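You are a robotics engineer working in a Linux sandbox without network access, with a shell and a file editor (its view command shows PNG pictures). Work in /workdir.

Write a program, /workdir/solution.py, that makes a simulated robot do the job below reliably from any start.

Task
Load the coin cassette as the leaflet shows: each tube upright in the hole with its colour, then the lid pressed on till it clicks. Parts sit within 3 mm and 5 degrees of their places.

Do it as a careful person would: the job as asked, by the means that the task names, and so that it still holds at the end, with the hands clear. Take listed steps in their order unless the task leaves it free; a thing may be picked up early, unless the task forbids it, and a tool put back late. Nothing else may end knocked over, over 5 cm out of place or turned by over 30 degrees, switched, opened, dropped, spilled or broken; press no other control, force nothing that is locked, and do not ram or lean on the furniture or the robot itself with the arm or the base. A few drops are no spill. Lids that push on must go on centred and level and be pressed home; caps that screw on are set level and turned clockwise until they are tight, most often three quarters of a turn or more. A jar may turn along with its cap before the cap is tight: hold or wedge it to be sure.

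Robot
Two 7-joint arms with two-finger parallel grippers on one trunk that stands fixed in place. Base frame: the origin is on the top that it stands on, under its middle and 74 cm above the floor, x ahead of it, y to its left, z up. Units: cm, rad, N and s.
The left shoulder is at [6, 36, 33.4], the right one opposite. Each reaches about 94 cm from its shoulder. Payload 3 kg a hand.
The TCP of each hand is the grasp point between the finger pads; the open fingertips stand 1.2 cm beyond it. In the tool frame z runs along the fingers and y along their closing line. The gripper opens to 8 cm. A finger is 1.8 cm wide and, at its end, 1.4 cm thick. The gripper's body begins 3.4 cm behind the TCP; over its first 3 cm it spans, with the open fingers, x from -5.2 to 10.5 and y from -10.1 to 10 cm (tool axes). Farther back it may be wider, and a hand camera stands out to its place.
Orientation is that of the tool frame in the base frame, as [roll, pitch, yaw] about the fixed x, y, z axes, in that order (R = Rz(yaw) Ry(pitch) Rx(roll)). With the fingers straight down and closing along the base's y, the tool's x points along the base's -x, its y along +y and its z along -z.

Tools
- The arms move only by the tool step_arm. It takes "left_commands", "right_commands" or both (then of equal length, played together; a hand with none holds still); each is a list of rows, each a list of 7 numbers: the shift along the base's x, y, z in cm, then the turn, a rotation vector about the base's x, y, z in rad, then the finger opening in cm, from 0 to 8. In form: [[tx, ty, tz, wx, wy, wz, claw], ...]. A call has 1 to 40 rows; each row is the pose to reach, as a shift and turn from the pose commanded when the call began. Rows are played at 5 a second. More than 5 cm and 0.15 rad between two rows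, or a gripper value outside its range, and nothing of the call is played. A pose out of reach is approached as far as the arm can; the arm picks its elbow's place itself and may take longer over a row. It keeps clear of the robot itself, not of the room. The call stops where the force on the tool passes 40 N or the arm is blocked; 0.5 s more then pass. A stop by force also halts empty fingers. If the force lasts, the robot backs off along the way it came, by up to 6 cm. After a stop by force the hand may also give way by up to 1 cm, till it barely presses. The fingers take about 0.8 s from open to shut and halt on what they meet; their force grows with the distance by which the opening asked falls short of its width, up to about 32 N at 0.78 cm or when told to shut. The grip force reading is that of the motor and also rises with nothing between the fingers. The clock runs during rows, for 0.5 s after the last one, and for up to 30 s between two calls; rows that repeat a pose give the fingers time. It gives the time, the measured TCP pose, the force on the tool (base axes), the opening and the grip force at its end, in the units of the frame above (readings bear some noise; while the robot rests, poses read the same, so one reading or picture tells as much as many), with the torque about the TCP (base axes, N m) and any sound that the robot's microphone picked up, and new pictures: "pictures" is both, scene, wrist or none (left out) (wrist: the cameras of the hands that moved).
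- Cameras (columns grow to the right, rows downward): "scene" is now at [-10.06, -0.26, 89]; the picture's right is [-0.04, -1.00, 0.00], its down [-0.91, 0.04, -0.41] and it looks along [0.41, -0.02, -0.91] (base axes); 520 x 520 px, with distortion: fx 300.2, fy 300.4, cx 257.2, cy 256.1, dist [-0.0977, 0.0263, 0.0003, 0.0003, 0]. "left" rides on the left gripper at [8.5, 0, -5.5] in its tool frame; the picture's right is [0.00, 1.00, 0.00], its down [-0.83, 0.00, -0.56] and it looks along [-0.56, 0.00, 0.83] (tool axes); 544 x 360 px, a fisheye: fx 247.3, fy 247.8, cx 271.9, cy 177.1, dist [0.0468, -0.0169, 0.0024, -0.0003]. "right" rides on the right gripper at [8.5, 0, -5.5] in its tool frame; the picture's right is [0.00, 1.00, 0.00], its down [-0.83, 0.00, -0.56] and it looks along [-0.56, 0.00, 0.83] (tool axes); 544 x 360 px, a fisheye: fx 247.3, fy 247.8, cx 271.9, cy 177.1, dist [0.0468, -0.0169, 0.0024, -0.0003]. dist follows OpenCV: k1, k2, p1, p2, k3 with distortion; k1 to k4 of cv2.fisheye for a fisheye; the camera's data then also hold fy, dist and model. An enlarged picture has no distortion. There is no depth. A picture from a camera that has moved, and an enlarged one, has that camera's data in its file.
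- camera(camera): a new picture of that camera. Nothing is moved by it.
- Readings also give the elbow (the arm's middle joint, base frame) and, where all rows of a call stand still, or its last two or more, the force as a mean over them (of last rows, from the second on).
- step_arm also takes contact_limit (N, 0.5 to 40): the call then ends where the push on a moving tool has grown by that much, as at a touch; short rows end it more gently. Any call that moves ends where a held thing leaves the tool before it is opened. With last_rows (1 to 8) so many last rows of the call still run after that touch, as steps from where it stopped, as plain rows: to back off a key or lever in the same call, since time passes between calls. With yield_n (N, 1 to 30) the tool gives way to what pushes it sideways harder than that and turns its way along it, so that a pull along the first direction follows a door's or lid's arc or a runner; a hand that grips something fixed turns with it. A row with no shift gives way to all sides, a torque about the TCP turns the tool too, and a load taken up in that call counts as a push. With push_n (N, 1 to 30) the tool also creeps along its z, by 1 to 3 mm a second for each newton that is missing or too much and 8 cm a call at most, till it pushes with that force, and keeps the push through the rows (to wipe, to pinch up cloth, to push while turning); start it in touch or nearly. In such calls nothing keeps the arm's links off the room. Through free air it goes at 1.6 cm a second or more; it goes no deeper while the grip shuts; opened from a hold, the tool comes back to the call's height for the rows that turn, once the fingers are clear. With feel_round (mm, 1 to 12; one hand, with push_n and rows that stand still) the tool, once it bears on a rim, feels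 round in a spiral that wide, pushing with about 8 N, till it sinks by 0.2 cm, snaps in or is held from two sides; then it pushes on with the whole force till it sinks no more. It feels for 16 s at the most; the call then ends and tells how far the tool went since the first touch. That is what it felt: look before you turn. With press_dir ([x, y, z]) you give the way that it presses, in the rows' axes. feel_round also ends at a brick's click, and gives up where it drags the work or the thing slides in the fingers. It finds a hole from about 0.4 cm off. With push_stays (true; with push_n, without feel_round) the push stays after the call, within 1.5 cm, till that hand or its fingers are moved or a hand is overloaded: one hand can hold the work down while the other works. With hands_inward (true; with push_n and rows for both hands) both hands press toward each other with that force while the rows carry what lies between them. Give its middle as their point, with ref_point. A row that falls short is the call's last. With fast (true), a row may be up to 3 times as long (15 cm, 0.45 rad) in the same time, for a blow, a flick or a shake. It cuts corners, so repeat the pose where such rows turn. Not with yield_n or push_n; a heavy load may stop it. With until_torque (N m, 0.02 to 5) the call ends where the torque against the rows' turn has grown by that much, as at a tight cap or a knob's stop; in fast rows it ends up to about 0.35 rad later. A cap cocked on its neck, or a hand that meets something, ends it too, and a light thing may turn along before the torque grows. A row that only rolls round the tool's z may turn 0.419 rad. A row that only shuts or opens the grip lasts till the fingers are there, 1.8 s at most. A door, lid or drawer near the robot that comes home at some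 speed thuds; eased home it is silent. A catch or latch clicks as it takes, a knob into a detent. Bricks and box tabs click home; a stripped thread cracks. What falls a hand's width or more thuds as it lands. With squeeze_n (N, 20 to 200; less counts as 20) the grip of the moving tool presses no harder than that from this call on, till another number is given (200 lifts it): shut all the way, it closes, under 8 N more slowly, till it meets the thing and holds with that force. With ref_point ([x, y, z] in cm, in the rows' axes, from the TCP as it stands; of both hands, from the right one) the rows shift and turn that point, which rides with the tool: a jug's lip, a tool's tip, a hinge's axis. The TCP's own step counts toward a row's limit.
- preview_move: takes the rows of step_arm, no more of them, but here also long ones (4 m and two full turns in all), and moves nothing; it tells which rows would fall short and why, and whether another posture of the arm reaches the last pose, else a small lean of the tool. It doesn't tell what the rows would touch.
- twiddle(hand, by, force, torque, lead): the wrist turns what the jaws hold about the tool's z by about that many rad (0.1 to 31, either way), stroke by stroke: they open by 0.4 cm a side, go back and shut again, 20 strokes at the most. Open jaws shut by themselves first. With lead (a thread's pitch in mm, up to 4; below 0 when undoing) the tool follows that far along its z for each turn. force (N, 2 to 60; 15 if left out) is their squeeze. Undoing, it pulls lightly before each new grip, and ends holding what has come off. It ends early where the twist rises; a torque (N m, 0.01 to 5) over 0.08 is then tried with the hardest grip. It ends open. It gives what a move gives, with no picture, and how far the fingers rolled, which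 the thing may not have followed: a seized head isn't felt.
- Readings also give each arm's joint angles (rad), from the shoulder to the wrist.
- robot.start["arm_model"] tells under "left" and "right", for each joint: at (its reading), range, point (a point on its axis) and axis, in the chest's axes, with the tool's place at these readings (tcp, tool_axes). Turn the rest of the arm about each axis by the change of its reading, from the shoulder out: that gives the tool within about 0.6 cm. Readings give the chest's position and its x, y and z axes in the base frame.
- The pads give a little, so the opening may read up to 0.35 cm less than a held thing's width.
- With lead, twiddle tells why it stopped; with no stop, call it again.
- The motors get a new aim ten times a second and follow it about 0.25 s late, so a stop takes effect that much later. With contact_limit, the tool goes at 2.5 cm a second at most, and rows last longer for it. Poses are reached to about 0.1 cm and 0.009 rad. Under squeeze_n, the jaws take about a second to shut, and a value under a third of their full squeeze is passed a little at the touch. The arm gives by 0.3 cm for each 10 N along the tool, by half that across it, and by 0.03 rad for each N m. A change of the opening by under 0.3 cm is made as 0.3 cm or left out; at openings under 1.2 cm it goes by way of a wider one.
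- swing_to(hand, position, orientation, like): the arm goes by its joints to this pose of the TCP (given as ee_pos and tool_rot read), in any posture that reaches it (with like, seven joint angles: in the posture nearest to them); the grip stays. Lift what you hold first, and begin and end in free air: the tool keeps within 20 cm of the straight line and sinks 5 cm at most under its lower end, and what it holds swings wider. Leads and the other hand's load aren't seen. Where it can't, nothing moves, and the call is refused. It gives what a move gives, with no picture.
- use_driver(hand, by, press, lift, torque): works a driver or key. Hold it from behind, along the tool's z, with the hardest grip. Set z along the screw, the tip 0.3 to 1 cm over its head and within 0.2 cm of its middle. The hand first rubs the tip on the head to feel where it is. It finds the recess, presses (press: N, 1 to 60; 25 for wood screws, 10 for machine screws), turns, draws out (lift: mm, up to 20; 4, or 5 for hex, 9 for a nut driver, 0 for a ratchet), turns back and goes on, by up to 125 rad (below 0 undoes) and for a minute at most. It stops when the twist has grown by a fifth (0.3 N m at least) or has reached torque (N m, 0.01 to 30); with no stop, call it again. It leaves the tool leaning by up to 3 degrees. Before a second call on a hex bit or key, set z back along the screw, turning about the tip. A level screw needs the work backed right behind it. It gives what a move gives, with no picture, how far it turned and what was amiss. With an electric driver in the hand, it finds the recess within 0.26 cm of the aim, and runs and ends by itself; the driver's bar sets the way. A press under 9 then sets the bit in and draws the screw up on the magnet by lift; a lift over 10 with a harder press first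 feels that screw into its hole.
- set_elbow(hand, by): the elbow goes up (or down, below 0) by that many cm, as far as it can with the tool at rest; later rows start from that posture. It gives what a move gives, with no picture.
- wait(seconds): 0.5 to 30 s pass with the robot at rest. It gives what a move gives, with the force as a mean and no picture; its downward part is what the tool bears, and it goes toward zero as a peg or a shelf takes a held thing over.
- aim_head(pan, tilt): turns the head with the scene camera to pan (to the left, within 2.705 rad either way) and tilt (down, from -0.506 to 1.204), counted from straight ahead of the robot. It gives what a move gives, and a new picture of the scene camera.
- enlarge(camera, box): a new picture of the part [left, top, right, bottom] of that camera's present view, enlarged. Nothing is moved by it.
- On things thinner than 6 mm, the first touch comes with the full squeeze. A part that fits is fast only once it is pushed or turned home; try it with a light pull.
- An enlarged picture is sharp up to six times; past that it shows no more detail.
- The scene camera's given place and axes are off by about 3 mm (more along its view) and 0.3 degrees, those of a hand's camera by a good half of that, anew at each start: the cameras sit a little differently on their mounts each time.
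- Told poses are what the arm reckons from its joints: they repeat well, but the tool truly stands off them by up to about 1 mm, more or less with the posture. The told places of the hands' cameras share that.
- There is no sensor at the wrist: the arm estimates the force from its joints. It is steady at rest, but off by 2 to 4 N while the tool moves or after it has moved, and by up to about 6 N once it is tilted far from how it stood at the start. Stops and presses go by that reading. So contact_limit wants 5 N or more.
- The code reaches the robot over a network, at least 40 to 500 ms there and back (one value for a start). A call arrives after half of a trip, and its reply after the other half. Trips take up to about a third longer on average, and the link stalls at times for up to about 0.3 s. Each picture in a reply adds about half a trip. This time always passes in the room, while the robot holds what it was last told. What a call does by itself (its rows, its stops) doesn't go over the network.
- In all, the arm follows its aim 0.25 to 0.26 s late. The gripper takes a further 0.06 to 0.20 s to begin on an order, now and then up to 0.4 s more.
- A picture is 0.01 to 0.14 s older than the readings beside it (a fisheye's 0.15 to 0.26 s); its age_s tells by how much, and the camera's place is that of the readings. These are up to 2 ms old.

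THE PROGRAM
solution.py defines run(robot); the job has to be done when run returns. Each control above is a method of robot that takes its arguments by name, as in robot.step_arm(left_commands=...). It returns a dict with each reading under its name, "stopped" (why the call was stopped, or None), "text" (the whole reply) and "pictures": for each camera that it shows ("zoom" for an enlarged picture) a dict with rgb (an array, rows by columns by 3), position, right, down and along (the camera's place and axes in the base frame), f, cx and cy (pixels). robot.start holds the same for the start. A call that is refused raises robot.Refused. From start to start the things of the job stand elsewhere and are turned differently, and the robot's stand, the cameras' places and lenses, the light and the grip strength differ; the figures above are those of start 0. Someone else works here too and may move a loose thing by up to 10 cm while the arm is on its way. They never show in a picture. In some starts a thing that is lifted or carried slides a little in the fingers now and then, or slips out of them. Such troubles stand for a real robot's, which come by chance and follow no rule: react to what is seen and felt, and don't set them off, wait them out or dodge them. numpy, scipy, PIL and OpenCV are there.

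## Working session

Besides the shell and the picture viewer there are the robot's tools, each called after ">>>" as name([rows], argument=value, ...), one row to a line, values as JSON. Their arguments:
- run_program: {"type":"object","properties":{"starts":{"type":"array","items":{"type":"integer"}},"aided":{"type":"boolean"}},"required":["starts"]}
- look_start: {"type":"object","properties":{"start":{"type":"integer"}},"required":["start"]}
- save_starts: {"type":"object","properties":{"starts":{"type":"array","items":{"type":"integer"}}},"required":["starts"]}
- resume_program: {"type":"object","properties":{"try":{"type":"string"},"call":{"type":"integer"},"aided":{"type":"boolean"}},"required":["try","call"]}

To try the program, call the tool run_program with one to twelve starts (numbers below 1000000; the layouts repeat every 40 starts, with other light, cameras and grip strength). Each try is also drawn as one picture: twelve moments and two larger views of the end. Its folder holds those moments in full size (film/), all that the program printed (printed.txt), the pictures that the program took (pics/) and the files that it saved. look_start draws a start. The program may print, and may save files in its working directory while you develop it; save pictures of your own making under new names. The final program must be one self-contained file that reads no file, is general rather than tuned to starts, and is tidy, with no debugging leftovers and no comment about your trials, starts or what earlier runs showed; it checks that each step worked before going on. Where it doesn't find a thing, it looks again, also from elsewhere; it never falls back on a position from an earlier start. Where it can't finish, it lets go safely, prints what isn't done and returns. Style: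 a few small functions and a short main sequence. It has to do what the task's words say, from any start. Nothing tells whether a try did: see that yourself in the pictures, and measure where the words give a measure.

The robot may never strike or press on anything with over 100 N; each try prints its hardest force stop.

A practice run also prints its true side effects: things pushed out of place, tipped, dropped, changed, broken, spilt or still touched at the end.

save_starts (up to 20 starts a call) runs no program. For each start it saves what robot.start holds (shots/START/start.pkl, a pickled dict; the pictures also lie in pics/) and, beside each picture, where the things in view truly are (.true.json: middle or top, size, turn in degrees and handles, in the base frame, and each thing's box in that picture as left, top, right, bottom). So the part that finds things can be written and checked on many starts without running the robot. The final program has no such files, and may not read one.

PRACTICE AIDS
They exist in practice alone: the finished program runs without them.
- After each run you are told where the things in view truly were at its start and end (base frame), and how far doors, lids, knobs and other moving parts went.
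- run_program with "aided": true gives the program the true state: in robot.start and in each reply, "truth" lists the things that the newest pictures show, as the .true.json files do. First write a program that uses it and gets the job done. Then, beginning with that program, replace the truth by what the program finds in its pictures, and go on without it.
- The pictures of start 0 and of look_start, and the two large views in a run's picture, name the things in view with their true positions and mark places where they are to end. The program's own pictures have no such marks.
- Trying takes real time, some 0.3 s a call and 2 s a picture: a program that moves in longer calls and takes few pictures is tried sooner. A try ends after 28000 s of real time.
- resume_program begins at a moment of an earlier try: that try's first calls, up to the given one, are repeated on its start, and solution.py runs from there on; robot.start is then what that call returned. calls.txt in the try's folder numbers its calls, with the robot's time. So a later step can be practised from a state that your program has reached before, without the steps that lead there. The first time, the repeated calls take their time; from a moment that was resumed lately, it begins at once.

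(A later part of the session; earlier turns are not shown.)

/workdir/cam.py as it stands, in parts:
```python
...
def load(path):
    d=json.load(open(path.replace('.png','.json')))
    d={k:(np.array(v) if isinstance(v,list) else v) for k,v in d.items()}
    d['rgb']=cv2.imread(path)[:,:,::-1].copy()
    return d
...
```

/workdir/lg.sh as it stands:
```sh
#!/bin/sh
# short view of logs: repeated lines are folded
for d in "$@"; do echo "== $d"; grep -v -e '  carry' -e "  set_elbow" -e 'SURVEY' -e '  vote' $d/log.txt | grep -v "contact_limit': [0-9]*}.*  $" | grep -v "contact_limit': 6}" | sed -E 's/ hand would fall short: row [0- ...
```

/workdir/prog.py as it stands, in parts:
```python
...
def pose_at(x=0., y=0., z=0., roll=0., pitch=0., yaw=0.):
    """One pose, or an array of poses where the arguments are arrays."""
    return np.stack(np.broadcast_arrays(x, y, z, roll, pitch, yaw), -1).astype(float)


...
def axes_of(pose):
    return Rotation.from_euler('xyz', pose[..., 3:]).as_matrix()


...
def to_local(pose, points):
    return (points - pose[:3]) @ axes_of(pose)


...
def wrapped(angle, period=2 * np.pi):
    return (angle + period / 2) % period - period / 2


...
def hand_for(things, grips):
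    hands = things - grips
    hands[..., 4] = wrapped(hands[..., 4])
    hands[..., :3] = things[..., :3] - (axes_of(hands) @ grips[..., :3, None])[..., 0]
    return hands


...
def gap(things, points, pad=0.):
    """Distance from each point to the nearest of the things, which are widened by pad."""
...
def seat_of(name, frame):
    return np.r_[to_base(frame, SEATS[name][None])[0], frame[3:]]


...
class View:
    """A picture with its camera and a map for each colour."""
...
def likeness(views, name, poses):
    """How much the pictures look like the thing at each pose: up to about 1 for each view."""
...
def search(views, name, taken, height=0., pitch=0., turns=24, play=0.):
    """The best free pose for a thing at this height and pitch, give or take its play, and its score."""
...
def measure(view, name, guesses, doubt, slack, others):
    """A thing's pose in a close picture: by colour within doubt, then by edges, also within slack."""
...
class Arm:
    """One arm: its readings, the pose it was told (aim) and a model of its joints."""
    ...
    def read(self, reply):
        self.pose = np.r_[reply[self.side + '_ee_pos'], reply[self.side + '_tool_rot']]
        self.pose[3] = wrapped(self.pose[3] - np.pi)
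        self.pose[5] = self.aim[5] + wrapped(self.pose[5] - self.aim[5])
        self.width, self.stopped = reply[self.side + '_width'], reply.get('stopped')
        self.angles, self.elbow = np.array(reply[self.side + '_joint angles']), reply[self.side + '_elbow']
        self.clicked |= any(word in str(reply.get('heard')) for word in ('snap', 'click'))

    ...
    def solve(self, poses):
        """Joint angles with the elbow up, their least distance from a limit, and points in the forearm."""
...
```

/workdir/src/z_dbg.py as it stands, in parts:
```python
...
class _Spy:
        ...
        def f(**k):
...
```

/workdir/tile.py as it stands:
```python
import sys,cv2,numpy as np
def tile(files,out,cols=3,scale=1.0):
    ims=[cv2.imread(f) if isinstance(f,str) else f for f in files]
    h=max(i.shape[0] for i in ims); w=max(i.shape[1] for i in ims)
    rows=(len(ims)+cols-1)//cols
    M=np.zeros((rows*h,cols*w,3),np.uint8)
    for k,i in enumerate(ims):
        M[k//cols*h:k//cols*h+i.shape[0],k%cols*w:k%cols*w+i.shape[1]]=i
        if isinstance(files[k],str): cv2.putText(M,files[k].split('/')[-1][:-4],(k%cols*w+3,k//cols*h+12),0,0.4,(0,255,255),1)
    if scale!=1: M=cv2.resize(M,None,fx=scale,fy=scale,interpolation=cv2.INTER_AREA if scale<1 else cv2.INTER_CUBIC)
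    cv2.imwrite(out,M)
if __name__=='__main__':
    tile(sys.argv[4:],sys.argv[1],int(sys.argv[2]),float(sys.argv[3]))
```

View /workdir/runs/024_start14/film.png

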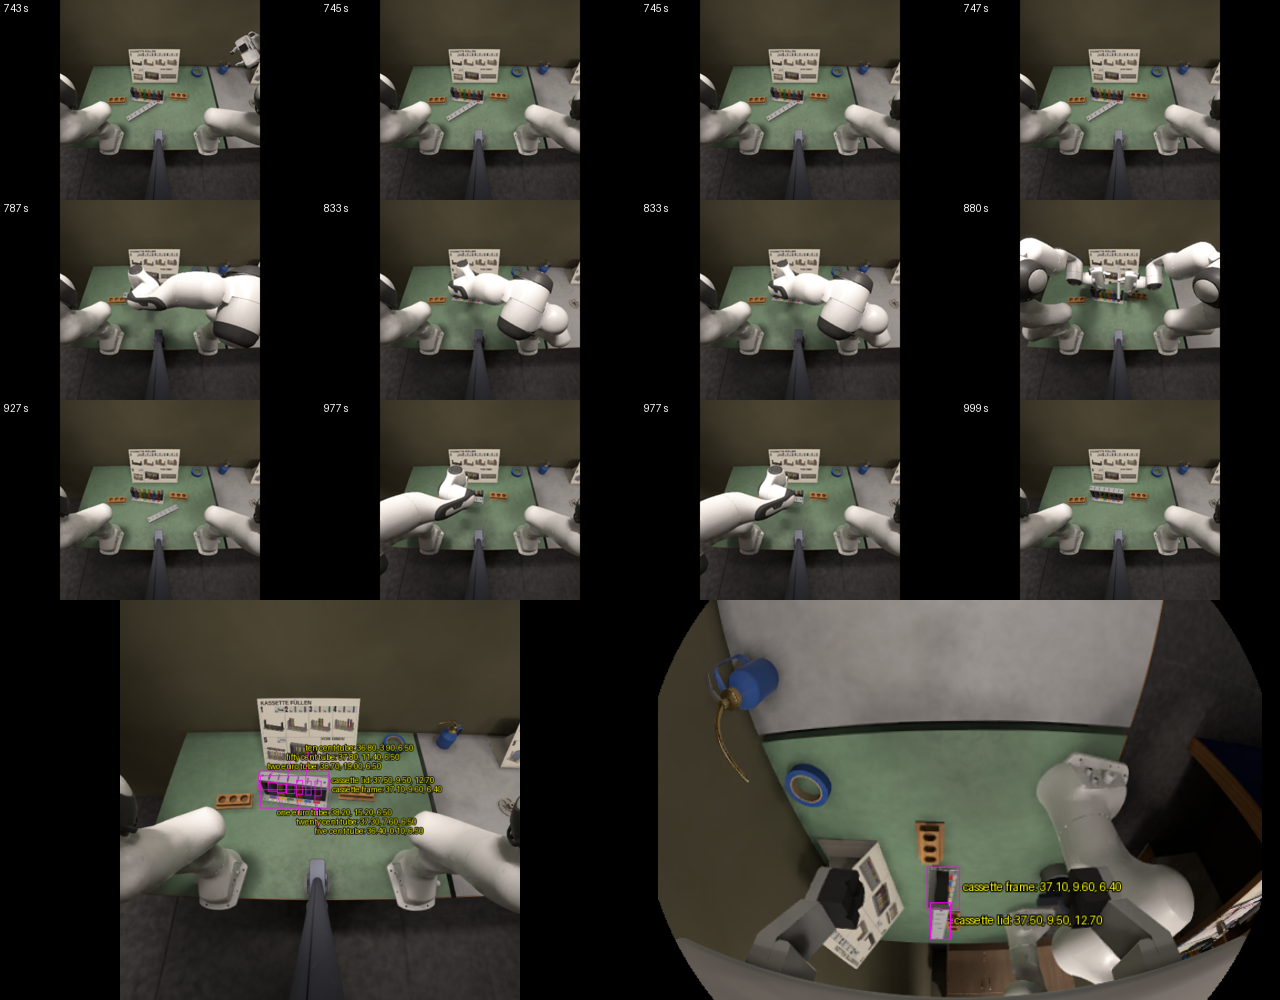

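```bash
cd /workdir
W=190 ./lg.sh runs/022_start10 runs/022_start4
```

```text
== runs/022_start10
[26] PLAN purple right grip [ 0. 0. -3.05 0. 0. 0. ] top 15 SEAT 
[66] PLAN yellow right grip [ 0. 0. -3.05 0. 0. 0. ] top 15 SEAT 
[99] preview left would meet the robot's body; short by 4.6 cm and 0.087 rad
   +9 more
[109] preview left would meet the other arm; short by 8.9 cm and 0.105 rad
   +1 more
[111] preview left would meet the robot's body; short by 20.8 cm and 0.0 rad
   +2 more
[122] PLAN green left grip [ 0. 0. -3.05 0. 0. 0. ] top 15 SEAT 
[163] PLAN orange right grip [ 0. 0. -3.05 0. 0. 0. ] top 15 SEAT 
[190] swing_to right 0 [1.21, -30.71, 65.29] [-0.9, -0.5, -0.0, 2.3, 0.1, 1.4, -2.5] 
[205] PLAN blue left grip [ 0. 0. -3.05 0. 0. 0. ] top 15 SEAT 
[247] PLAN red right grip [-0.79 -0. -2.95 0. 0.26 0. ] top 15 SEAT 
[260] fit frame [25.212, -5.857, 0.0, 0.0, 0.0, 4.671] -> [25.076, -6.683, -0.221, -0.001, 0.003, 4.67] q [0.54, 0.41] col 0.37
[286] PLAN lid left grip [-0.84 -6.06 -2.4 0. 0. 1.24] top 3 DRAG [12.95 1.1 4.64]
[294] step left {'push_n': 8, 'press_dir': [0, 0, -1]} [15.54, -10.13, 2.76] F [0.9, 2.8, 7.3] w 0.0 
[295] step left {'push_n': 8, 'press_dir': [0, 0, -1]} [13.55, -5.7, 2.79] F [-0.4, -0.1, -0.9] w 0.0 the arm was blocked (forearm on the robot's body); the comm 
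[296] step left {} [13.56, -5.73, 5.72] F [-0.3, 0.1, -0.4] w 0.0 the arm was blocked (arm near the robot's body); the command 
[296] RETRY the arm was blocked (arm near the robot's body)
[339] PLAN lid right grip [-3.63 0. -1.9 0. -0.26 0. ] top 15 STAND [51. 36. 4.71]
[373] PLAN lid left grip [ 0. 0. -0.7 0. 0. 0. ] top 20 SEAT 
[387] RETRY frame: not where it was expected
[387] fit frame [25.181, -5.874, 0.0, 0.0, 0.0, 4.672] -> [25.021, -6.573, -0.008, -0.0, -0.001, 4.674] q [0.33, 0.39] col 0.25
[422] PLAN lid left grip [ 0. 0. -0.7 0. 0. 0. ] top 20 SEAT 
[434] RETRY frame: not where it was expected
[434] fit frame [25.141, -6.013, 0.0, 0.0, 0.0, 4.67] -> [25.044, -6.595, -0.019, 0.0, -0.001, 4.675] q [0.35, 0.39] col 0.18
[468] PLAN lid left grip [ 0. 0. -0.7 0. 0. 0. ] top 20 SEAT 
[483] RETRY frame: not where it was expected
[483] fit frame [25.131, -6.03, 0.0, 0.0, 0.0, 4.669] -> [25.113, -6.547, -0.054, 0.001, -0.001, 4.679] q [0.41, 0.41] col 0.19
[515] PLAN lid left grip [ 0. 0. -0.7 0. 0. 0. ] top 20 SEAT 
[528] RETRY frame: not where it was expected
[528] fit frame [25.132, -6.036, 0.0, 0.0, 0.0, 4.67] -> [26.089, -6.596, -0.016, -0.001, 0.0, 4.67] q [0.42, 0.4] col 0.26
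[562] PLAN lid left grip [ 0. 0. -0.7 0. 0. 0. ] top 20 SEAT 
[574] RETRY frame: not where it was expected
[574] fit frame [25.12, -6.041, 0.0, 0.0, 0.0, 4.67] -> [25.145, -6.563, -0.047, 0.0, -0.001, 4.68] q [0.38, 0.38] col 0.21
[606] PLAN lid left grip [ 0. 0. -0.7 0. 0. 0. ] top 20 SEAT 
[619] fit frame [25.133, -6.047, 0.0, 0.0, 0.0, 4.669] -> [25.13, -6.563, -0.076, 0.0, -0.002, 4.68] q [0.37, 0.39] col 0.26
[620] fit lid [0.0, 0.0, -0.7, 0.0, 0.0, 0.0] -> [-0.078, -0.027, -0.412, -0.0, 0.008, -0.004] q [0.44, 0.79, 0.3] col 0.44
[625] step left {'push_n': 10, 'press_dir': [0, 0, -1], 'feel_round': 3} [25.25, -6.47, 13.27] F [0.5, -2.6, -0.5] w 4.16 it sank and bears again, or is held from two sides; the comm 
[626] step left {'contact_limit': 22} [25.26, -6.48, 13.14] F [0.1, -0.7, 0.0] w 4.16 the force on the tool changed by as much as was asked; the snap
[635] END
== runs/022_start4
[26] PLAN purple right grip [ 0. 0. -3.05 0. 0. 0. ] top 15 SEAT 
[36] step right {} [42.44, -8.64, 15.02] F [-0.6, 1.6, -0.9] w 0.0 the held thing left the tool
[36] RETRY the held thing left the tool
[43] swing_to right 0 [1.3, -30.78, 65.32] [-0.9, -0.5, -0.0, 2.3, 0.1, 1.4, -2.5] 
[68] PLAN purple right grip [ 0. 0. -3.05 0. 0. 0. ] top 15 SEAT 
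[133] PLAN yellow left grip [ 3.8 0. -0.16 0. 1.57 0. ] top 12 LAY [54. 39. 0.]
[154] swing_to right 0 [1.22, -30.69, 65.3] [-0.9, -0.5, -0.0, 2.3, 0.1, 1.4, -2.5] 
[181] PLAN yellow left grip [-2.57 -0. -1.05 0. 1.31 0. ] top 15 STAND [54. 42. 0.52]
[216] PLAN yellow left grip [ 0. 0. -3.05 0. 0. 0. ] top 15 SEAT 
[256] PLAN green right grip [ 0. 0. -3.05 0. 0. 0. ] top 15 SEAT 
[296] PLAN orange left grip [ 0. 0. -3.05 0. 0. 0. ] top 15 SEAT 
[337] PLAN blue left grip [ 0. 0. -3.05 0. 0. 0. ] top 15 SEAT 
[378] PLAN red left grip [ 0. 0. -3.05 0. 0. 0. ] top 15 SEAT 
[393] fit frame [32.093, -8.619, 0.0, 0.0, 0.0, 4.618] -> [31.973, -8.788, -0.067, 0.001, 0.001, 4.62] q [0.64, 0.64] col 0.33
[406] swing_to left 0 [1.21, 30.7, 65.29] [-0.9, -0.5, -0.0, 2.3, 0.1, 1.4, -2.5] 
[433] PLAN lid left grip [-4. 0. -0.7 0. 0. 0. ] top 12 STAND [18. 3. -1.57]
[469] PLAN lid right grip [ 0. 0. -0.7 0. 0. 0. ] top 20 SEAT 
[486] step right {} [31.68, -8.99, 19.91] F [-0.3, 1.2, -0.3] w 0.51 the held thing left the tool
[486] RETRY the held thing left the tool
[513] PLAN lid left grip [-0.3 11.03 -2.59 0. 0.25 1.38] top 3 DRAG [15.1 3.82 4.78]
[521] step left {'push_n': 8, 'press_dir': [0, 0, -1]} [20.95, 1.84, 3.15] F [1.9, 2.3, 7.5] w 0.0 
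[522] step left {'push_n': 8, 'press_dir': [0, 0, -1]} [15.07, 10.46, 3.01] F [3.9, -2.8, 8.5] w 0.0 
[523] RETRY the left hand fell short
[524] RETRY the left hand fell short
[527] swing_to left 0 [1.1, 30.8, 65.3] [-0.9, -0.5, -0.1, 2.3, 0.1, 1.4, -2.5] 
[552] PLAN lid right grip [ 0. 0. -0.7 0. 0. 0. ] top 20 SEAT 
[571] step right {'contact_limit': 8} [32.53, -9.06, 14.51] F [-0.5, 0.5, -0.9] w 4.15 the force on the tool changed by as much as was asked; the 
[572] step right {'push_n': 10, 'press_dir': [0, 0, -1], 'feel_round': 3} [32.44, -9.05, 13.67] F [1.2, 1.9, -0.4] w 4.15 it sank and bears again, or is held from two sides; the com 
[573] step right {'contact_limit': 22} [32.47, -9.0, 13.66] F [0.9, 1.1, -0.6] w 4.15 the force on the tool changed by as much as was asked; the 
[582] step right {'contact_limit': 8} [32.44, -9.05, 13.64] F [0.1, 1.0, 0.6] w 4.15 the force on the tool changed by as much as was asked; the 
[583] step right {'contact_limit': 22} [32.41, -9.01, 13.5] F [-1.5, 0.6, 2.8] w 4.15 the force on the tool changed by as much as was asked; the snap
[593] END
```

```bash
cd /workdir && grep -h -E "set_elbow|swing_to" runs/022_start{0,4,10,14,17}/log.txt | cut -c1-140 | awk '{$1="";$2=""; print}' | head -90
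```

```text
  set_elbow left 3.9 [-2.19, 33.52, 64.89] [-0.6, -0.5, -0.3, 2.3, -0.0, 1.4, -2.4]
  set_elbow right 2.1 [-2.7, -34.0, 64.8] [-0.5, -0.5, -0.3, 2.3, -0.1, 1.4, -2.4]
  set_elbow right 3.5 [-2.39, -33.69, 64.92] [-0.6, -0.5, -0.3, 2.3, -0.0, 1.4, -2.4]
  set_elbow right 6.6 [-2.61, -33.91, 64.81] [-0.5, -0.5, -0.3, 2.3, -0.1, 1.4, -2.4]
  set_elbow right 12.5 [7.59, -22.0, 62.92] [-1.3, -0.2, 2.4, 2.7, 0.1, 1.6, -0.1]
  set_elbow right 1.1 [6.5, -29.61, 65.4] [-0.8, -0.3, 0.6, 3.0, 0.4, 0.5, -2.1]
  set_elbow left 4.8 [8.7, 28.31, 65.0] [-0.7, -0.2, 1.1, 2.8, 0.4, 0.5, 1.4]
  set_elbow right 8.9 [9.61, -30.21, 65.28] [-0.8, -0.2, 0.9, 2.8, 0.4, 0.5, 1.6]
  set_elbow right 1.4 [-2.79, -33.9, 64.82] [-0.5, -0.5, -0.3, 2.3, -0.1, 1.4, -2.4]
  set_elbow left 3.1 [-1.89, 33.2, 65.0] [-0.6, -0.5, -0.3, 2.3, -0.0, 1.4, -2.4]
  set_elbow left 2.7 [4.0, 30.59, 65.47] [-0.5, -0.4, 0.5, 3.0, 0.9, 1.0, 0.5]
  set_elbow left 1.8 [-2.8, 34.12, 64.8] [-0.5, -0.5, -0.3, 2.3, -0.1, 1.4, -2.4]
  set_elbow left 1.9 [3.79, 30.29, 65.48] [-0.5, -0.4, 0.5, 3.0, 0.9, 1.0, 0.5]
  set_elbow left 19.9 [-12.8, 48.41, 57.0] [-2.8, 0.9, 2.2, 2.3, -0.5, 1.6, -1.9]
  swing_to left 0 [1.21, 30.6, 65.28] [-0.9, -0.5, -0.0, 2.3, 0.1, 1.4, -2.5]
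  set_elbow left 6.9 [-3.11, 34.29, 64.7] [-0.5, -0.5, -0.4, 2.3, -0.1, 1.4, -2.4]
  set_elbow left 1.5 [-3.1, 34.2, 64.71] [-0.5, -0.5, -0.4, 2.3, -0.1, 1.4, -2.4]
  set_elbow left 5.2 [2.3, 24.79, 63.91] [-0.5, -0.2, 1.8, 2.6, 0.4, 0.5, -1.2]
  set_elbow left 4.7 [-2.41, 33.68, 64.9] [-0.6, -0.5, -0.3, 2.3, -0.0, 1.4, -2.4]
  set_elbow right 8.5 [-3.32, -34.61, 64.71] [-0.5, -0.5, -0.4, 2.3, -0.1, 1.4, -2.4]
  set_elbow right 3.2 [11.11, -24.9, 63.68] [-1.4, -0.2, 2.0, 2.5, 0.3, 0.5, 0.9]
  set_elbow right 20 [-12.8, -48.61, 56.89] [-2.8, 0.9, 2.2, 2.3, -0.5, 1.6, -1.9]
  swing_to right 0 [1.3, -30.78, 65.32] [-0.9, -0.5, -0.0, 2.3, 0.1, 1.4, -2.5]
  set_elbow right 13.5 [11.31, -25.2, 63.78] [-1.4, -0.2, 2.1, 2.5, 0.3, 0.5, 0.9]
  set_elbow right 20 [-12.69, -48.2, 57.21] [-2.9, 0.9, 2.3, 2.3, -0.5, 1.6, -1.9]
  set_elbow right 8.1 [-12.8, -48.32, 57.22] [-2.9, 0.9, 2.3, 2.3, -0.5, 1.6, -1.9]
  swing_to right 0 [1.22, -30.69, 65.3] [-0.9, -0.5, -0.0, 2.3, 0.1, 1.4, -2.5]
  set_elbow left 1.1 [-1.61, 32.9, 64.99] [-0.6, -0.5, -0.2, 2.3, -0.0, 1.4, -2.4]
  set_elbow left 1.0 [-2.49, 33.79, 64.87] [-0.6, -0.5, -0.3, 2.3, -0.1, 1.4, -2.4]
  set_elbow right 2.7 [9.2, -30.11, 65.41] [-0.7, -0.2, 0.9, 2.8, 0.4, 0.5, 0.1]
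  set_elbow left 6.9 [8.21, 27.8, 64.91] [-0.7, -0.2, 1.2, 2.7, 0.4, 0.5, 1.3]
  set_elbow left 2.0 [22.2, 10.2, 45.2] [0.9, 1.0, 0.6, 1.2, -0.6, 1.1, -1.9]
  set_elbow left 1.9 [-2.09, 33.4, 64.91] [-0.6, -0.5, -0.3, 2.3, -0.0, 1.4, -2.4]
  set_elbow left 4.6 [9.71, 28.58, 65.01] [-0.8, -0.2, 1.2, 2.7, 0.3, 0.5, 1.2]
  set_elbow left 20 [-12.89, 48.29, 56.99] [-2.9, 0.9, 2.3, 2.3, -0.5, 1.6, -1.9]
  swing_to left 0 [1.21, 30.7, 65.29] [-0.9, -0.5, -0.0, 2.3, 0.1, 1.4, -2.5]
  set_elbow right 6.4 [2.9, -27.3, 64.69] [-0.1, -0.2, 1.5, 2.7, 0.3, 0.5, -0.6]
  set_elbow left 20 [1.8, 28.09, 64.79] [-0.1, -0.2, 1.2, 2.7, 0.8, 0.7, 0.7]
  set_elbow left 1.6 [20.81, 29.6, 61.81] [0.0, 0.3, 0.8, 3.0, -0.4, 0.0, 1.5]
  swing_to left 0 [1.1, 30.8, 65.3] [-0.9, -0.5, -0.1, 2.3, 0.1, 1.4, -2.5]
  set_elbow right 9.2 [2.59, -29.8, 65.31] [0.3, -0.2, 1.0, 2.8, 0.3, 0.5, -0.6]
  set_elbow right 1.6 [-2.61, -33.79, 64.8] [-0.5, -0.5, -0.3, 2.3, -0.1, 1.4, -2.4]
  set_elbow left 6.7 [-1.99, 33.28, 64.98] [-0.6, -0.5, -0.3, 2.3, -0.0, 1.4, -2.4]
  set_elbow right 12.8 [-2.89, -34.1, 64.8] [-0.5, -0.5, -0.3, 2.3, -0.1, 1.4, -2.4]
  set_elbow right 3.5 [6.91, -27.31, 64.89] [-0.5, -0.2, 1.3, 2.7, 0.4, 0.5, 0.4]
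  set_elbow right 2.0 [-2.71, -33.92, 64.8] [-0.5, -0.5, -0.3, 2.3, -0.1, 1.4, -2.4]
  set_elbow right 1.1 [17.99, -20.6, 59.59] [0.7, 0.4, 0.5, 2.1, -0.3, 0.7, -2.5]
  set_elbow right 12.3 [-2.78, -34.11, 64.8] [-0.5, -0.5, -0.3, 2.3, -0.1, 1.4, -2.4]
  set_elbow left 1.4 [15.0, 22.21, 61.59] [0.6, 0.3, 1.0, 2.4, -0.5, 0.6, -0.4]
  set_elbow left 2.9 [-2.4, 33.7, 64.9] [-0.6, -0.5, -0.3, 2.3, -0.0, 1.4, -2.4]
  set_elbow right 3.7 [13.01, -15.21, 57.59] [-1.8, -0.5, 2.8, 1.9, 0.2, 0.8, -0.6]
  set_elbow right 20 [-12.7, -48.2, 57.19] [-2.9, 0.9, 2.3, 2.3, -0.5, 1.6, -1.9]
  swing_to right 0 [1.21, -30.71, 65.29] [-0.9, -0.5, -0.0, 2.3, 0.1, 1.4, -2.5]
  set_elbow left 2.0 [19.4, 13.91, 53.41] [0.9, 0.7, 0.3, 1.6, -0.3, 0.9, -2.8]
  set_elbow left 15.5 [-2.99, 34.1, 64.7] [-0.5, -0.5, -0.3, 2.3, -0.1, 1.4, -2.4]
  set_elbow right 1.4 [20.38, -14.09, 52.91] [0.9, 0.7, 0.3, 1.6, -0.5, 1.1, -0.7]
  set_elbow right 9.8 [-2.89, -34.0, 64.79] [-0.5, -0.5, -0.3, 2.3, -0.1, 1.4, -2.4]
  set_elbow left 2.8 [3.81, 23.79, 63.59] [-0.8, -0.2, 2.2, 2.5, 0.3, 0.5, 1.4]
  set_elbow left 13.1 [-2.39, 33.7, 64.91] [-0.6, -0.5, -0.3, 2.3, -0.0, 1.4, -2.4]
  set_elbow right 5.9 [-3.7, -34.9, 64.58] [-0.4, -0.5, -0.4, 2.3, -0.1, 1.4, -2.3]
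  set_elbow left 2.4 [-2.49, 33.69, 64.91] [-0.6, -0.5, -0.3, 2.3, -0.0, 1.4, -2.4]
  set_elbow left 3.0 [16.11, 29.9, 63.81] [-1.9, -0.2, 2.0, 2.5, 0.3, 0.5, 1.4]
  set_elbow left 2.0 [-2.6, 33.8, 64.82] [-0.6, -0.5, -0.3, 2.3, -0.1, 1.4, -2.4]
  set_elbow right 10.9 [-2.58, -33.9, 64.89] [-0.5, -0.5, -0.3, 2.3, -0.1, 1.4, -2.4]
  set_elbow left 1.4 [15.09, 18.48, 59.4] [0.9, 0.4, 0.4, 2.1, -0.7, 0.6, 1.5]
  set_elbow left 7.3 [-2.41, 33.6, 64.9] [-0.6, -0.5, -0.3, 2.3, -0.1, 1.4, -2.4]
  set_elbow right 2.1 [-1.89, -33.31, 65.0] [-0.6, -0.5, -0.3, 2.3, -0.0, 1.4, -2.4]
  set_elbow right 2.2 [21.0, -11.67, 49.19] [0.9, 0.8, 0.3, 1.4, -0.3, 1.0, -2.9]
  set_elbow right 11.4 [-2.81, -34.09, 64.79] [-0.5, -0.5, -0.3, 2.3, -0.1, 1.4, -2.4]
  set_elbow right 1.9 [19.78, -8.19, 43.71] [1.0, 1.0, 0.3, 1.0, -0.3, 1.2, -1.8]
  set_elbow right 8.0 [-2.91, -34.3, 64.8] [-0.5, -0.5, -0.4, 2.3, -0.1, 1.4, -2.4]
  set_elbow right 1.6 [12.89, -22.5, 62.4] [0.7, 0.3, 0.7, 2.4, -0.3, 0.6, -2.0]
  set_elbow right 1.4 [-1.79, -33.2, 65.01] [-0.6, -0.5, -0.3, 2.3, -0.0, 1.4, -2.4]
  set_elbow right 2.2 [2.3, -20.11, 61.71] [-1.0, -0.3, 2.4, 2.3, 0.3, 0.6, -2.6]
  set_elbow right 4.3 [6.68, -19.1, 61.41] [-1.4, -0.3, 2.6, 2.3, 0.3, 0.6, -1.1]
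  set_elbow right 2.5 [-1.79, -33.11, 64.99] [-0.6, -0.5, -0.3, 2.3, -0.0, 1.4, -2.4]
  set_elbow left 7.3 [2.18, 27.98, 64.78] [0.0, -0.2, 1.3, 2.7, 0.4, 0.5, -0.6]
  set_elbow left 3.4 [-2.4, 33.59, 64.91] [-0.6, -0.5, -0.3, 2.3, -0.0, 1.4, -2.4]
  set_elbow left 5.4 [2.31, 27.6, 64.8] [-0.1, -0.2, 1.4, 2.7, 0.4, 0.5, -0.6]
  set_elbow left 20 [-12.61, 48.09, 57.3] [-2.9, 0.9, 2.3, 2.3, -0.5, 1.6, -1.9]
  swing_to left 0 [1.2, 30.71, 65.3] [-0.9, -0.5, -0.0, 2.3, 0.1, 1.4, -2.5]
  set_elbow left 6.2 [2.39, 27.72, 64.8] [-0.1, -0.2, 1.4, 2.7, 0.4, 0.5, -0.5]
  set_elbow left 2.7 [-2.29, 33.61, 64.9] [-0.6, -0.5, -0.3, 2.3, -0.0, 1.4, -2.4]
  set_elbow left 4.6 [2.3, 27.7, 64.81] [-0.0, -0.2, 1.4, 2.7, 0.4, 0.5, -0.6]
  set_elbow left 3.3 [-2.22, 33.52, 64.92] [-0.6, -0.5, -0.3, 2.3, -0.0, 1.4, -2.4]
  set_elbow left 4.6 [2.11, 27.49, 64.7] [-0.1, -0.2, 1.4, 2.7, 0.4, 0.5, -0.6]
  set_elbow left 2.9 [-1.59, 32.91, 65.0] [-0.6, -0.5, -0.3, 2.3, -0.0, 1.4, -2.4]
  set_elbow left 6.7 [1.7, 27.49, 64.6] [-0.1, -0.2, 1.4, 2.7, 0.4, 0.5, -0.6]
  set_elbow left 4.2 [-2.71, 33.92, 64.79] [-0.5, -0.5, -0.3, 2.3, -0.1, 1.4, -2.4]
  set_elbow right 9.5 [-2.5, -33.79, 64.89] [-0.6, -0.5, -0.3, 2.3, -0.1, 1.4, -2.4]
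```

```bash
cd /workdir && cat ov.py; python ov.py runs/022_start10/fit_{387,434,528,260}_frame.pkl; grep -E '^\[(38[0-9]|43[0-4]|61[0-9])' runs/022_start10/log.txt | cut -c1-160
```

```text
import sys,pickle,glob
from tile import tile
exec(open('prog.py').read())
def overlay(f,pose=None):
    pic,eye,axes,name,p0,doubt,slack,others,p=pickle.load(open(f,'rb')); v=View(pic); v.eye,v.axes=eye,axes
    if pose is not None: p=pose
    im=(255*(pic['rgb']/255.)**.65).astype(np.uint8)[:,:,::-1].copy()
    P=to_base(p,edges(name,to_local(p,v.eye))[:,:3]); sight=P[:,None]+(v.eye-P)[:,None]*np.linspace(.015,.8,60)[:,None]
    for u in v.pixels(P[gap({**others,name:p},sight).min(1)>-.08]):
        if (abs(u)<2000).all(): cv2.circle(im,tuple(int(round(a*16)) for a in u),12,(0,0,255) if name!='red' else (255,255,0),-1,cv2.LINE_AA,4)
    cv2.putText(im,f[5:-4],(3,12),0,.4,(0,255,255)); return im
if __name__=='__main__': tile([overlay(f) for f in sys.argv[1:]],'v/a.png',3)
[380 1778s]   step left {'contact_limit': 8} [50.85, 35.79, 1.58] F [-0.9, -1.1, -0.2] w 6.59  
[386 1794s]   step left {'contact_limit': 15} [15.64, -5.55, 19.98] F [-0.2, 0.4, -1.1] w 4.16  
[387 1795s] RETRY frame: not where it was expected
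[387 1795s]   fit frame [25.181, -5.874, 0.0, 0.0, 0.0, 4.672] -> [25.021, -6.573, -0.008, -0.0, -0.001, 4.674] q [0.33, 0.39] col 0.25
[433 1928s]   step left {'contact_limit': 15} [15.57, -5.62, 19.97] F [-0.8, 0.2, -0.9] w 4.16  
[434 1930s] RETRY frame: not where it was expected
[434 1930s]   fit frame [25.141, -6.013, 0.0, 0.0, 0.0, 4.67] -> [25.044, -6.595, -0.019, 0.0, -0.001, 4.675] q [0.35, 0.39] col 0.18
[612 2488s]   step left {'contact_limit': 8} [35.88, 45.04, 1.39] F [-1.4, -0.1, -0.2] w 6.56  
[618 2500s]   step left {'contact_limit': 15} [15.54, -5.65, 19.85] F [0.1, -0.1, -1.1] w 4.16  
[619 2502s]   fit frame [25.133, -6.047, 0.0, 0.0, 0.0, 4.669] -> [25.13, -6.563, -0.076, 0.0, -0.002, 4.68] q [0.37, 0.39] col 0.26
```

View /workdir/v/a.png

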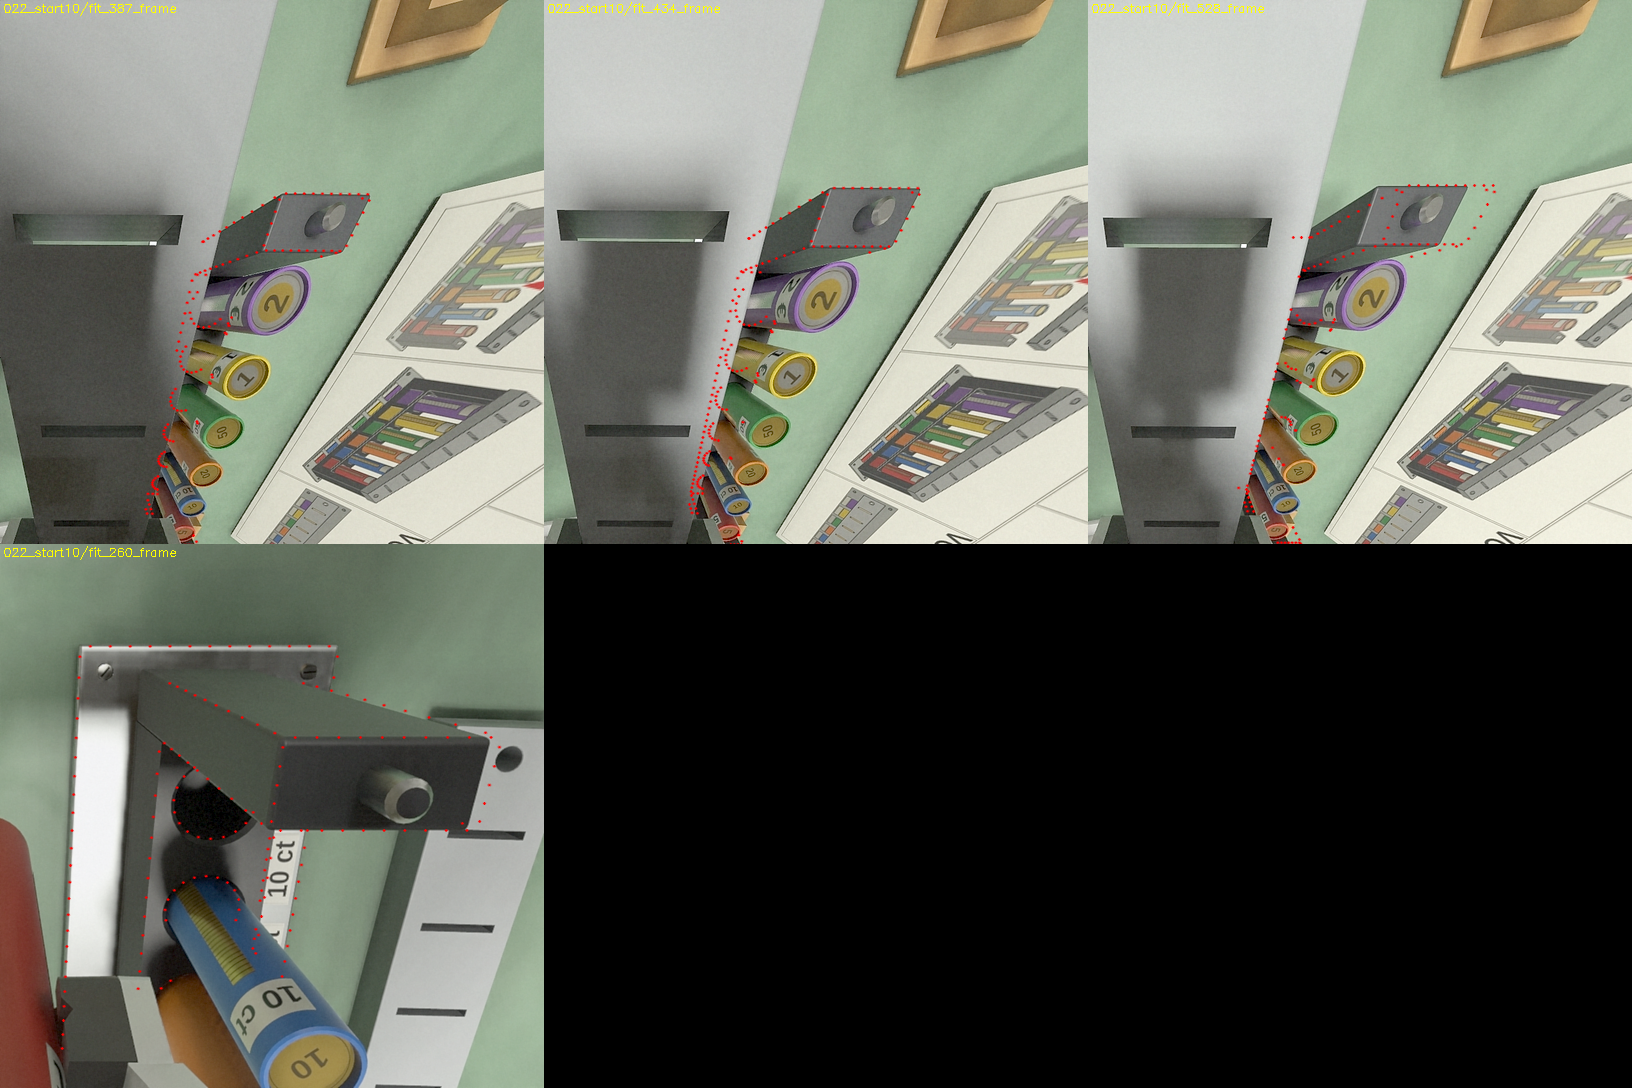

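```bash
cd /workdir && cat > t_lid.py <<'E'
import sys,pickle,glob,re,os
src=open('prog.py').read()
for a,b in eval(os.environ.get('SUB','[]')): assert a in src,a; src=src.replace(a,b)
exec(src)
np.set_printoptions(precision=2,suppress=True,linewidth=200)
_f=fit_edges; Q=[]
def fit_edges(*a):
    r=_f(*a); Q.append(r); return r
def redo(f):
    pic,eye,axes,name,p0,doubt,slack,others,p=pickle.load(open(f,'rb')); v=View(pic); v.eye,v.axes=eye,axes
    g=[p0] if name=='frame' else p0+pose_at(*np.outer(axes_of(p0)[:,2],-np.array([0,.5])))
    del Q[:]; ok=''
    try: measure(v,name,g,doubt,slack,others)
    except Retry: ok='REFUSED'
    b=max(Q[2::3],key=lambda f:f[1]); return b[0],b[1],likeness([v],name,b[0][None])[0],ok,others
E=[]
for d in sys.argv[1:]:
    L=open(d+'/log.txt').read().split('\n'); k=[i for i,l in enumerate(L) if l.endswith('snap')]
    if not k: continue
    k=k[0]; xy=np.array(eval(re.search(r'\} (\[.*?\])',L[k])[1])); j=max(i for i in range(k) if 'PLAN' in L[i])
    n=[int(l[1:].split()[0]) for l in L[j:k] if 'fit frame' in l][0]
    fr,q,c,ok,oth=redo(f'{d}/fit_{n:03d}_frame.pkl'); g,q2,c2,ok2,_=redo(f'{d}/fit_{n+1:03d}_lid.pkl')
    seat=seat_of('lid',fr); seat[3:]=0,0,oth['hand'][5]+wrapped(seat[5]-oth['hand'][5],np.pi); h=hand_for(seat,g)
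    e=(h[:3]-xy)@axes_of(pose_at(yaw=h[5])); side=np.sign(to_local(oth['hand'],fr[:3])[1]); e[1]*=side; E.append(e)
    print(d[5:],'err along, toward frame, z',e,'frame q %.2f col %.2f'%(q,c),ok,'lid q %.2f'%q2,ok2,'z %.2f'%fr[2], g[:3],flush=True)
E=np.array(E); print('mean',E.mean(0),'sd',E.std(0))
E
export OMP_NUM_THREADS=1; D="runs/017_start1 runs/017_start12 runs/017_start15 runs/017_start16 runs/017_start3 runs/017_start9 runs/022_start0 runs/022_start10 runs/022_start17 runs/022_start4 runs/024_start14 runs/016_start14 runs/016_start25"
(timeout 500 python t_lid.py $D > /tmp/a.txt 2>&1 &  SUB="[('np.linspace(.015, .8, 60)','np.linspace(.015, .9, 80)')]" timeout 500 python t_lid.py $D > /tmp/b.txt 2>&1; wait); cat /tmp/a.txt /tmp/b.txt
```

```text
017_start1 err along, toward frame, z [ 0.08  0.1  -0.07] frame q 0.57 col 0.31  lid q 0.69  z -0.14 [-0.02  0.14 -0.74]
017_start12 err along, toward frame, z [ 0.02 -0.13  0.18] frame q 0.63 col 0.38  lid q 0.70  z -0.12 [-0.12  0.03 -0.96]
017_start15 err along, toward frame, z [ 0.15  0.28 -0.16] frame q 0.50 col 0.35  lid q 0.75  z -0.05 [-0.05  0.04 -0.48]
017_start16 err along, toward frame, z [ 0.01 -0.1   0.1 ] frame q 0.66 col 0.32  lid q 0.70  z -0.15 [-0.07  0.13 -0.92]
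017_start3 err along, toward frame, z [-0.07 -0.09  0.2 ] frame q 0.56 col 0.38  lid q 0.71  z -0.05 [ 0.03  0.18 -0.93]
017_start9 err along, toward frame, z [ 0.05  0.06 -0.36] frame q 0.64 col 0.36  lid q 0.70  z -0.23 [-0.02 -0.17 -0.86]
022_start0 err along, toward frame, z [ 0.07 -0.03 -0.01] frame q 0.57 col 0.33  lid q 0.68  z -0.30 [ 0.02 -0.   -0.97]
022_start10 err along, toward frame, z [ 0.01  0.24 -0.1 ] frame q 0.39 col 0.26  lid q 0.79  z -0.08 [-0.08 -0.03 -0.41]
022_start17 err along, toward frame, z [-0.04  0.02  0.03] frame q 0.62 col 0.55  lid q 0.73  z 0.08 [-0.07  0.09 -0.67]
022_start4 err along, toward frame, z [ 0.07  0.13 -0.14] frame q 0.72 col 0.46  lid q 0.74  z -0.12 [-0.1  -0.07 -0.78]
024_start14 err along, toward frame, z [-0.   -0.14  0.08] frame q 0.68 col 0.40  lid q 0.70  z -0.07 [-0.04  0.06 -0.78]
016_start14 err along, toward frame, z [-0.   -0.04 -0.1 ] frame q 0.61 col 0.45  lid q 0.80  z 0.04 [ 0.07 -0.11 -0.49]
016_start25 err along, toward frame, z [ 0.02 -0.05  0.04] frame q 0.62 col 0.44  lid q 0.74  z 0.00 [-0.06  0.24 -0.68]
mean [ 0.03  0.02 -0.02] sd [0.05 0.13 0.15]
017_start1 err along, toward frame, z [ 0.08  0.1  -0.06] frame q 0.57 col 0.31  lid q 0.70  z -0.13 [-0.01  0.14 -0.73]
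017_start12 err along, toward frame, z [ 0.02 -0.12  0.18] frame q 0.64 col 0.38  lid q 0.70  z -0.12 [-0.12  0.03 -0.96]
017_start15 err along, toward frame, z [ 0.15  0.28 -0.16] frame q 0.50 col 0.35  lid q 0.75  z -0.05 [-0.05  0.04 -0.48]
017_start16 err along, toward frame, z [ 0.02 -0.08  0.1 ] frame q 0.65 col 0.32  lid q 0.70  z -0.15 [-0.07  0.13 -0.92]
017_start3 err along, toward frame, z [-0.06 -0.05  0.17] frame q 0.56 col 0.38  lid q 0.71  z -0.08 [ 0.03  0.18 -0.93]
017_start9 err along, toward frame, z [ 0.05  0.06 -0.37] frame q 0.64 col 0.36  lid q 0.70  z -0.24 [-0.02 -0.18 -0.86]
022_start0 err along, toward frame, z [ 0.07 -0.06 -0.01] frame q 0.58 col 0.33  lid q 0.68  z -0.30 [ 0.02 -0.   -0.97]
022_start10 err along, toward frame, z [ 0.01  0.07 -0.1 ] frame q 0.40 col 0.27  lid q 0.79  z -0.07 [-0.08 -0.03 -0.41]
022_start17 err along, toward frame, z [-0.03 -0.04  0.05] frame q 0.65 col 0.56  lid q 0.73  z 0.10 [-0.07  0.09 -0.67]
022_start4 err along, toward frame, z [ 0.08  0.13 -0.17] frame q 0.72 col 0.46  lid q 0.74  z -0.15 [-0.1  -0.07 -0.78]
024_start14 err along, toward frame, z [-0.   -0.13  0.08] frame q 0.68 col 0.40  lid q 0.70  z -0.07 [-0.04  0.06 -0.78]
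016_start14 err along, toward frame, z [-0.   -0.04 -0.1 ] frame q 0.61 col 0.45  lid q 0.81  z 0.04 [ 0.07 -0.11 -0.49]
016_start25 err along, toward frame, z [ 0.02 -0.01  0.02] frame q 0.69 col 0.44  lid q 0.75  z -0.02 [-0.05  0.24 -0.68]
mean [ 0.03  0.01 -0.03] sd [0.05 0.11 0.15]
```

```bash
cd /workdir && grep -E '^\[(28[6-9]|29[0-9]|30[0-2])' runs/022_start10/log.txt | cut -c1-260;  grep -E '^\[(51[3-9]|52[0-9])' runs/022_start4/log.txt | cut -c1-260; python - <<'E'
import pickle, numpy as np, prog as P
np.set_printoptions(precision=2,suppress=True,linewidth=200)
class R: start=pickle.load(open('shots/10/start.pkl','rb'))
a=P.Arm(R,'left')
for p in ([15.54,-10.13,2.76,0,0,3.4],[13.55,-5.7,2.79,0,0,3.4],[15.6,-5.6,20,0,0,1.53],[15.07,10.46,3,0,-.25,3.4],[15.07,10.46,14,0,-.25,3.4]):
    q,room,fore=a.solve(np.array([p])); print(q,room,P.gap({'pole':P.pose_at()},fore),fore[0].round())
E
```

```text
[286 1484s] PLAN lid left there [30.   66.   42.    0.    0.15  1.57] [32.   24.   42.    0.    0.07  2.49] [15.88 -9.48 18.    0.    0.    3.4 ] [15.88 -9.48 14.    0.    0.    3.4 ] grip [-0.84 -6.06 -2.4   0.    0.    1.24] top 3 DRAG [12.95  1.1   4.64]
[286 1484s]   carry [15.88 -9.48  3.2   0.    0.    3.4 ] [13.71 -4.98  3.2   0.    0.    3.4 ]
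[290 1493s]   set_elbow left 2.8 [3.81, 23.79, 63.59] [-0.8, -0.2, 2.2, 2.5, 0.3, 0.5, 1.4] 
[291 1495s]   fit lid [15.129, -3.406, 0.8, 0.0, 0.0, 4.639] -> [14.753, -4.015, 0.958, 0.0, 0.0, 4.636] q [0.83, 0.83] col 0.89
[293 1501s]   step left {'contact_limit': 8} [15.45, -10.11, 3.52] F [0.3, -0.2, -0.2] w 0.0  
[294 1503s]   step left {'push_n': 8, 'press_dir': [0, 0, -1]} [15.54, -10.13, 2.76] F [0.9, 2.8, 7.3] w 0.0  
[295 1508s]   step left {'push_n': 8, 'press_dir': [0, 0, -1]} [13.55, -5.7, 2.79] F [-0.4, -0.1, -0.9] w 0.0 stopped in row 13 (left hand): the arm was blocked (forearm on the robot's body); the comm 
[296 1510s]   step left {} [13.56, -5.73, 5.72] F [-0.3, 0.1, -0.4] w 0.0 stopped in row 4 (left hand): the arm was blocked (arm near the robot's body); the command 
[296 1510s] RETRY stopped in row 4 (left hand): the arm was blocked (arm near the robot's body); the commanded pose is now the measured one
[302 1521s]   set_elbow left 13.1 [-2.39, 33.7, 64.91] [-0.6, -0.5, -0.3, 2.3, -0.0, 1.4, -2.4] 
[513 2127s] PLAN lid left there [30.   66.   42.    0.    0.15  1.57] [32.   40.   42.    0.   -0.05  2.49] [20.97  2.12 18.    0.   -0.25  3.4 ] [20.97  2.12 14.    0.   -0.25  3.4 ] grip [-0.3  11.03 -2.59  0.    0.25  1.38] top 3 DRAG [15.1   3.82  4.78]
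[513 2127s]   carry [20.97  2.12  3.39  0.   -0.25  3.4 ] [12.59 14.56  3.39  0.   -0.25  3.4 ]
[517 2134s]   set_elbow left 20 [1.8, 28.09, 64.79] [-0.1, -0.2, 1.2, 2.7, 0.8, 0.7, 0.7] 
[518 2137s]   fit lid [23.487, -8.617, 0.8, 0.0, 0.0, 4.782] -> [23.536, -8.886, 1.076, 0.0, 0.0, 4.798] q [0.58, 0.63] col 0.66
[520 2142s]   step left {'contact_limit': 8} [20.88, 1.84, 3.64] F [0.5, 0.0, 0.3] w 0.0  
[521 2144s]   step left {'push_n': 8, 'press_dir': [0, 0, -1]} [20.95, 1.84, 3.15] F [1.9, 2.3, 7.5] w 0.0  
[522 2149s]   step left {'push_n': 8, 'press_dir': [0, 0, -1]} [15.07, 10.46, 3.01] F [3.9, -2.8, 8.5] w 0.0  
[523 2151s] RETRY the left hand fell short
[524 2152s] RETRY the left hand fell short
[526 2154s]   set_elbow left 1.6 [20.81, 29.6, 61.81] [0.0, 0.3, 0.8, 3.0, -0.4, 0.0, 1.5] 
[527 2158s]   swing_to left 0 [1.1, 30.8, 65.3] [-0.9, -0.5, -0.1, 2.3, 0.1, 1.4, -2.5] 
[[1.37 0.43 0.   2.46 0.   0.25 1.62]] [0.45] [[11.86 11.43 20.    7.43]] [[12.  7. 41.]
 [13.  3. 32.]
 [19. -1. 23.]
 [ 9. -3. 23.]]
[[1.39 0.37 0.   2.61 0.   0.17 1.65]] [0.43] [[12.59 11.04 20.    5.58]] [[11. 10. 42.]
 [11.  7. 33.]
 [17.  4. 23.]
 [ 7.  2. 23.]]
[[ 1.34 -0.14  0.    2.62  0.    0.66 -0.27]] [0.42] [[20.   13.65 20.    7.25]] [[10. 18. 53.]
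 [12. 10. 47.]
 [18.  4. 41.]
 [ 9.  2. 41.]]
[[1.35 0.19 0.   2.89 1.35 0.26 0.26]] [0.15] [[20.   20.   20.   11.35]] [[10. 17. 44.]
 [11. 15. 35.]
 [11. 17. 25.]
 [11.  7. 25.]]
[[ 1.17 -0.41  0.    3.08  0.48  0.56  1.01]] [-0.04] [[20. 20. 20. 20.]] [[ 9. 29. 50.]
 [11. 24. 43.]
 [17. 21. 34.]
 [10. 14. 36.]]
```

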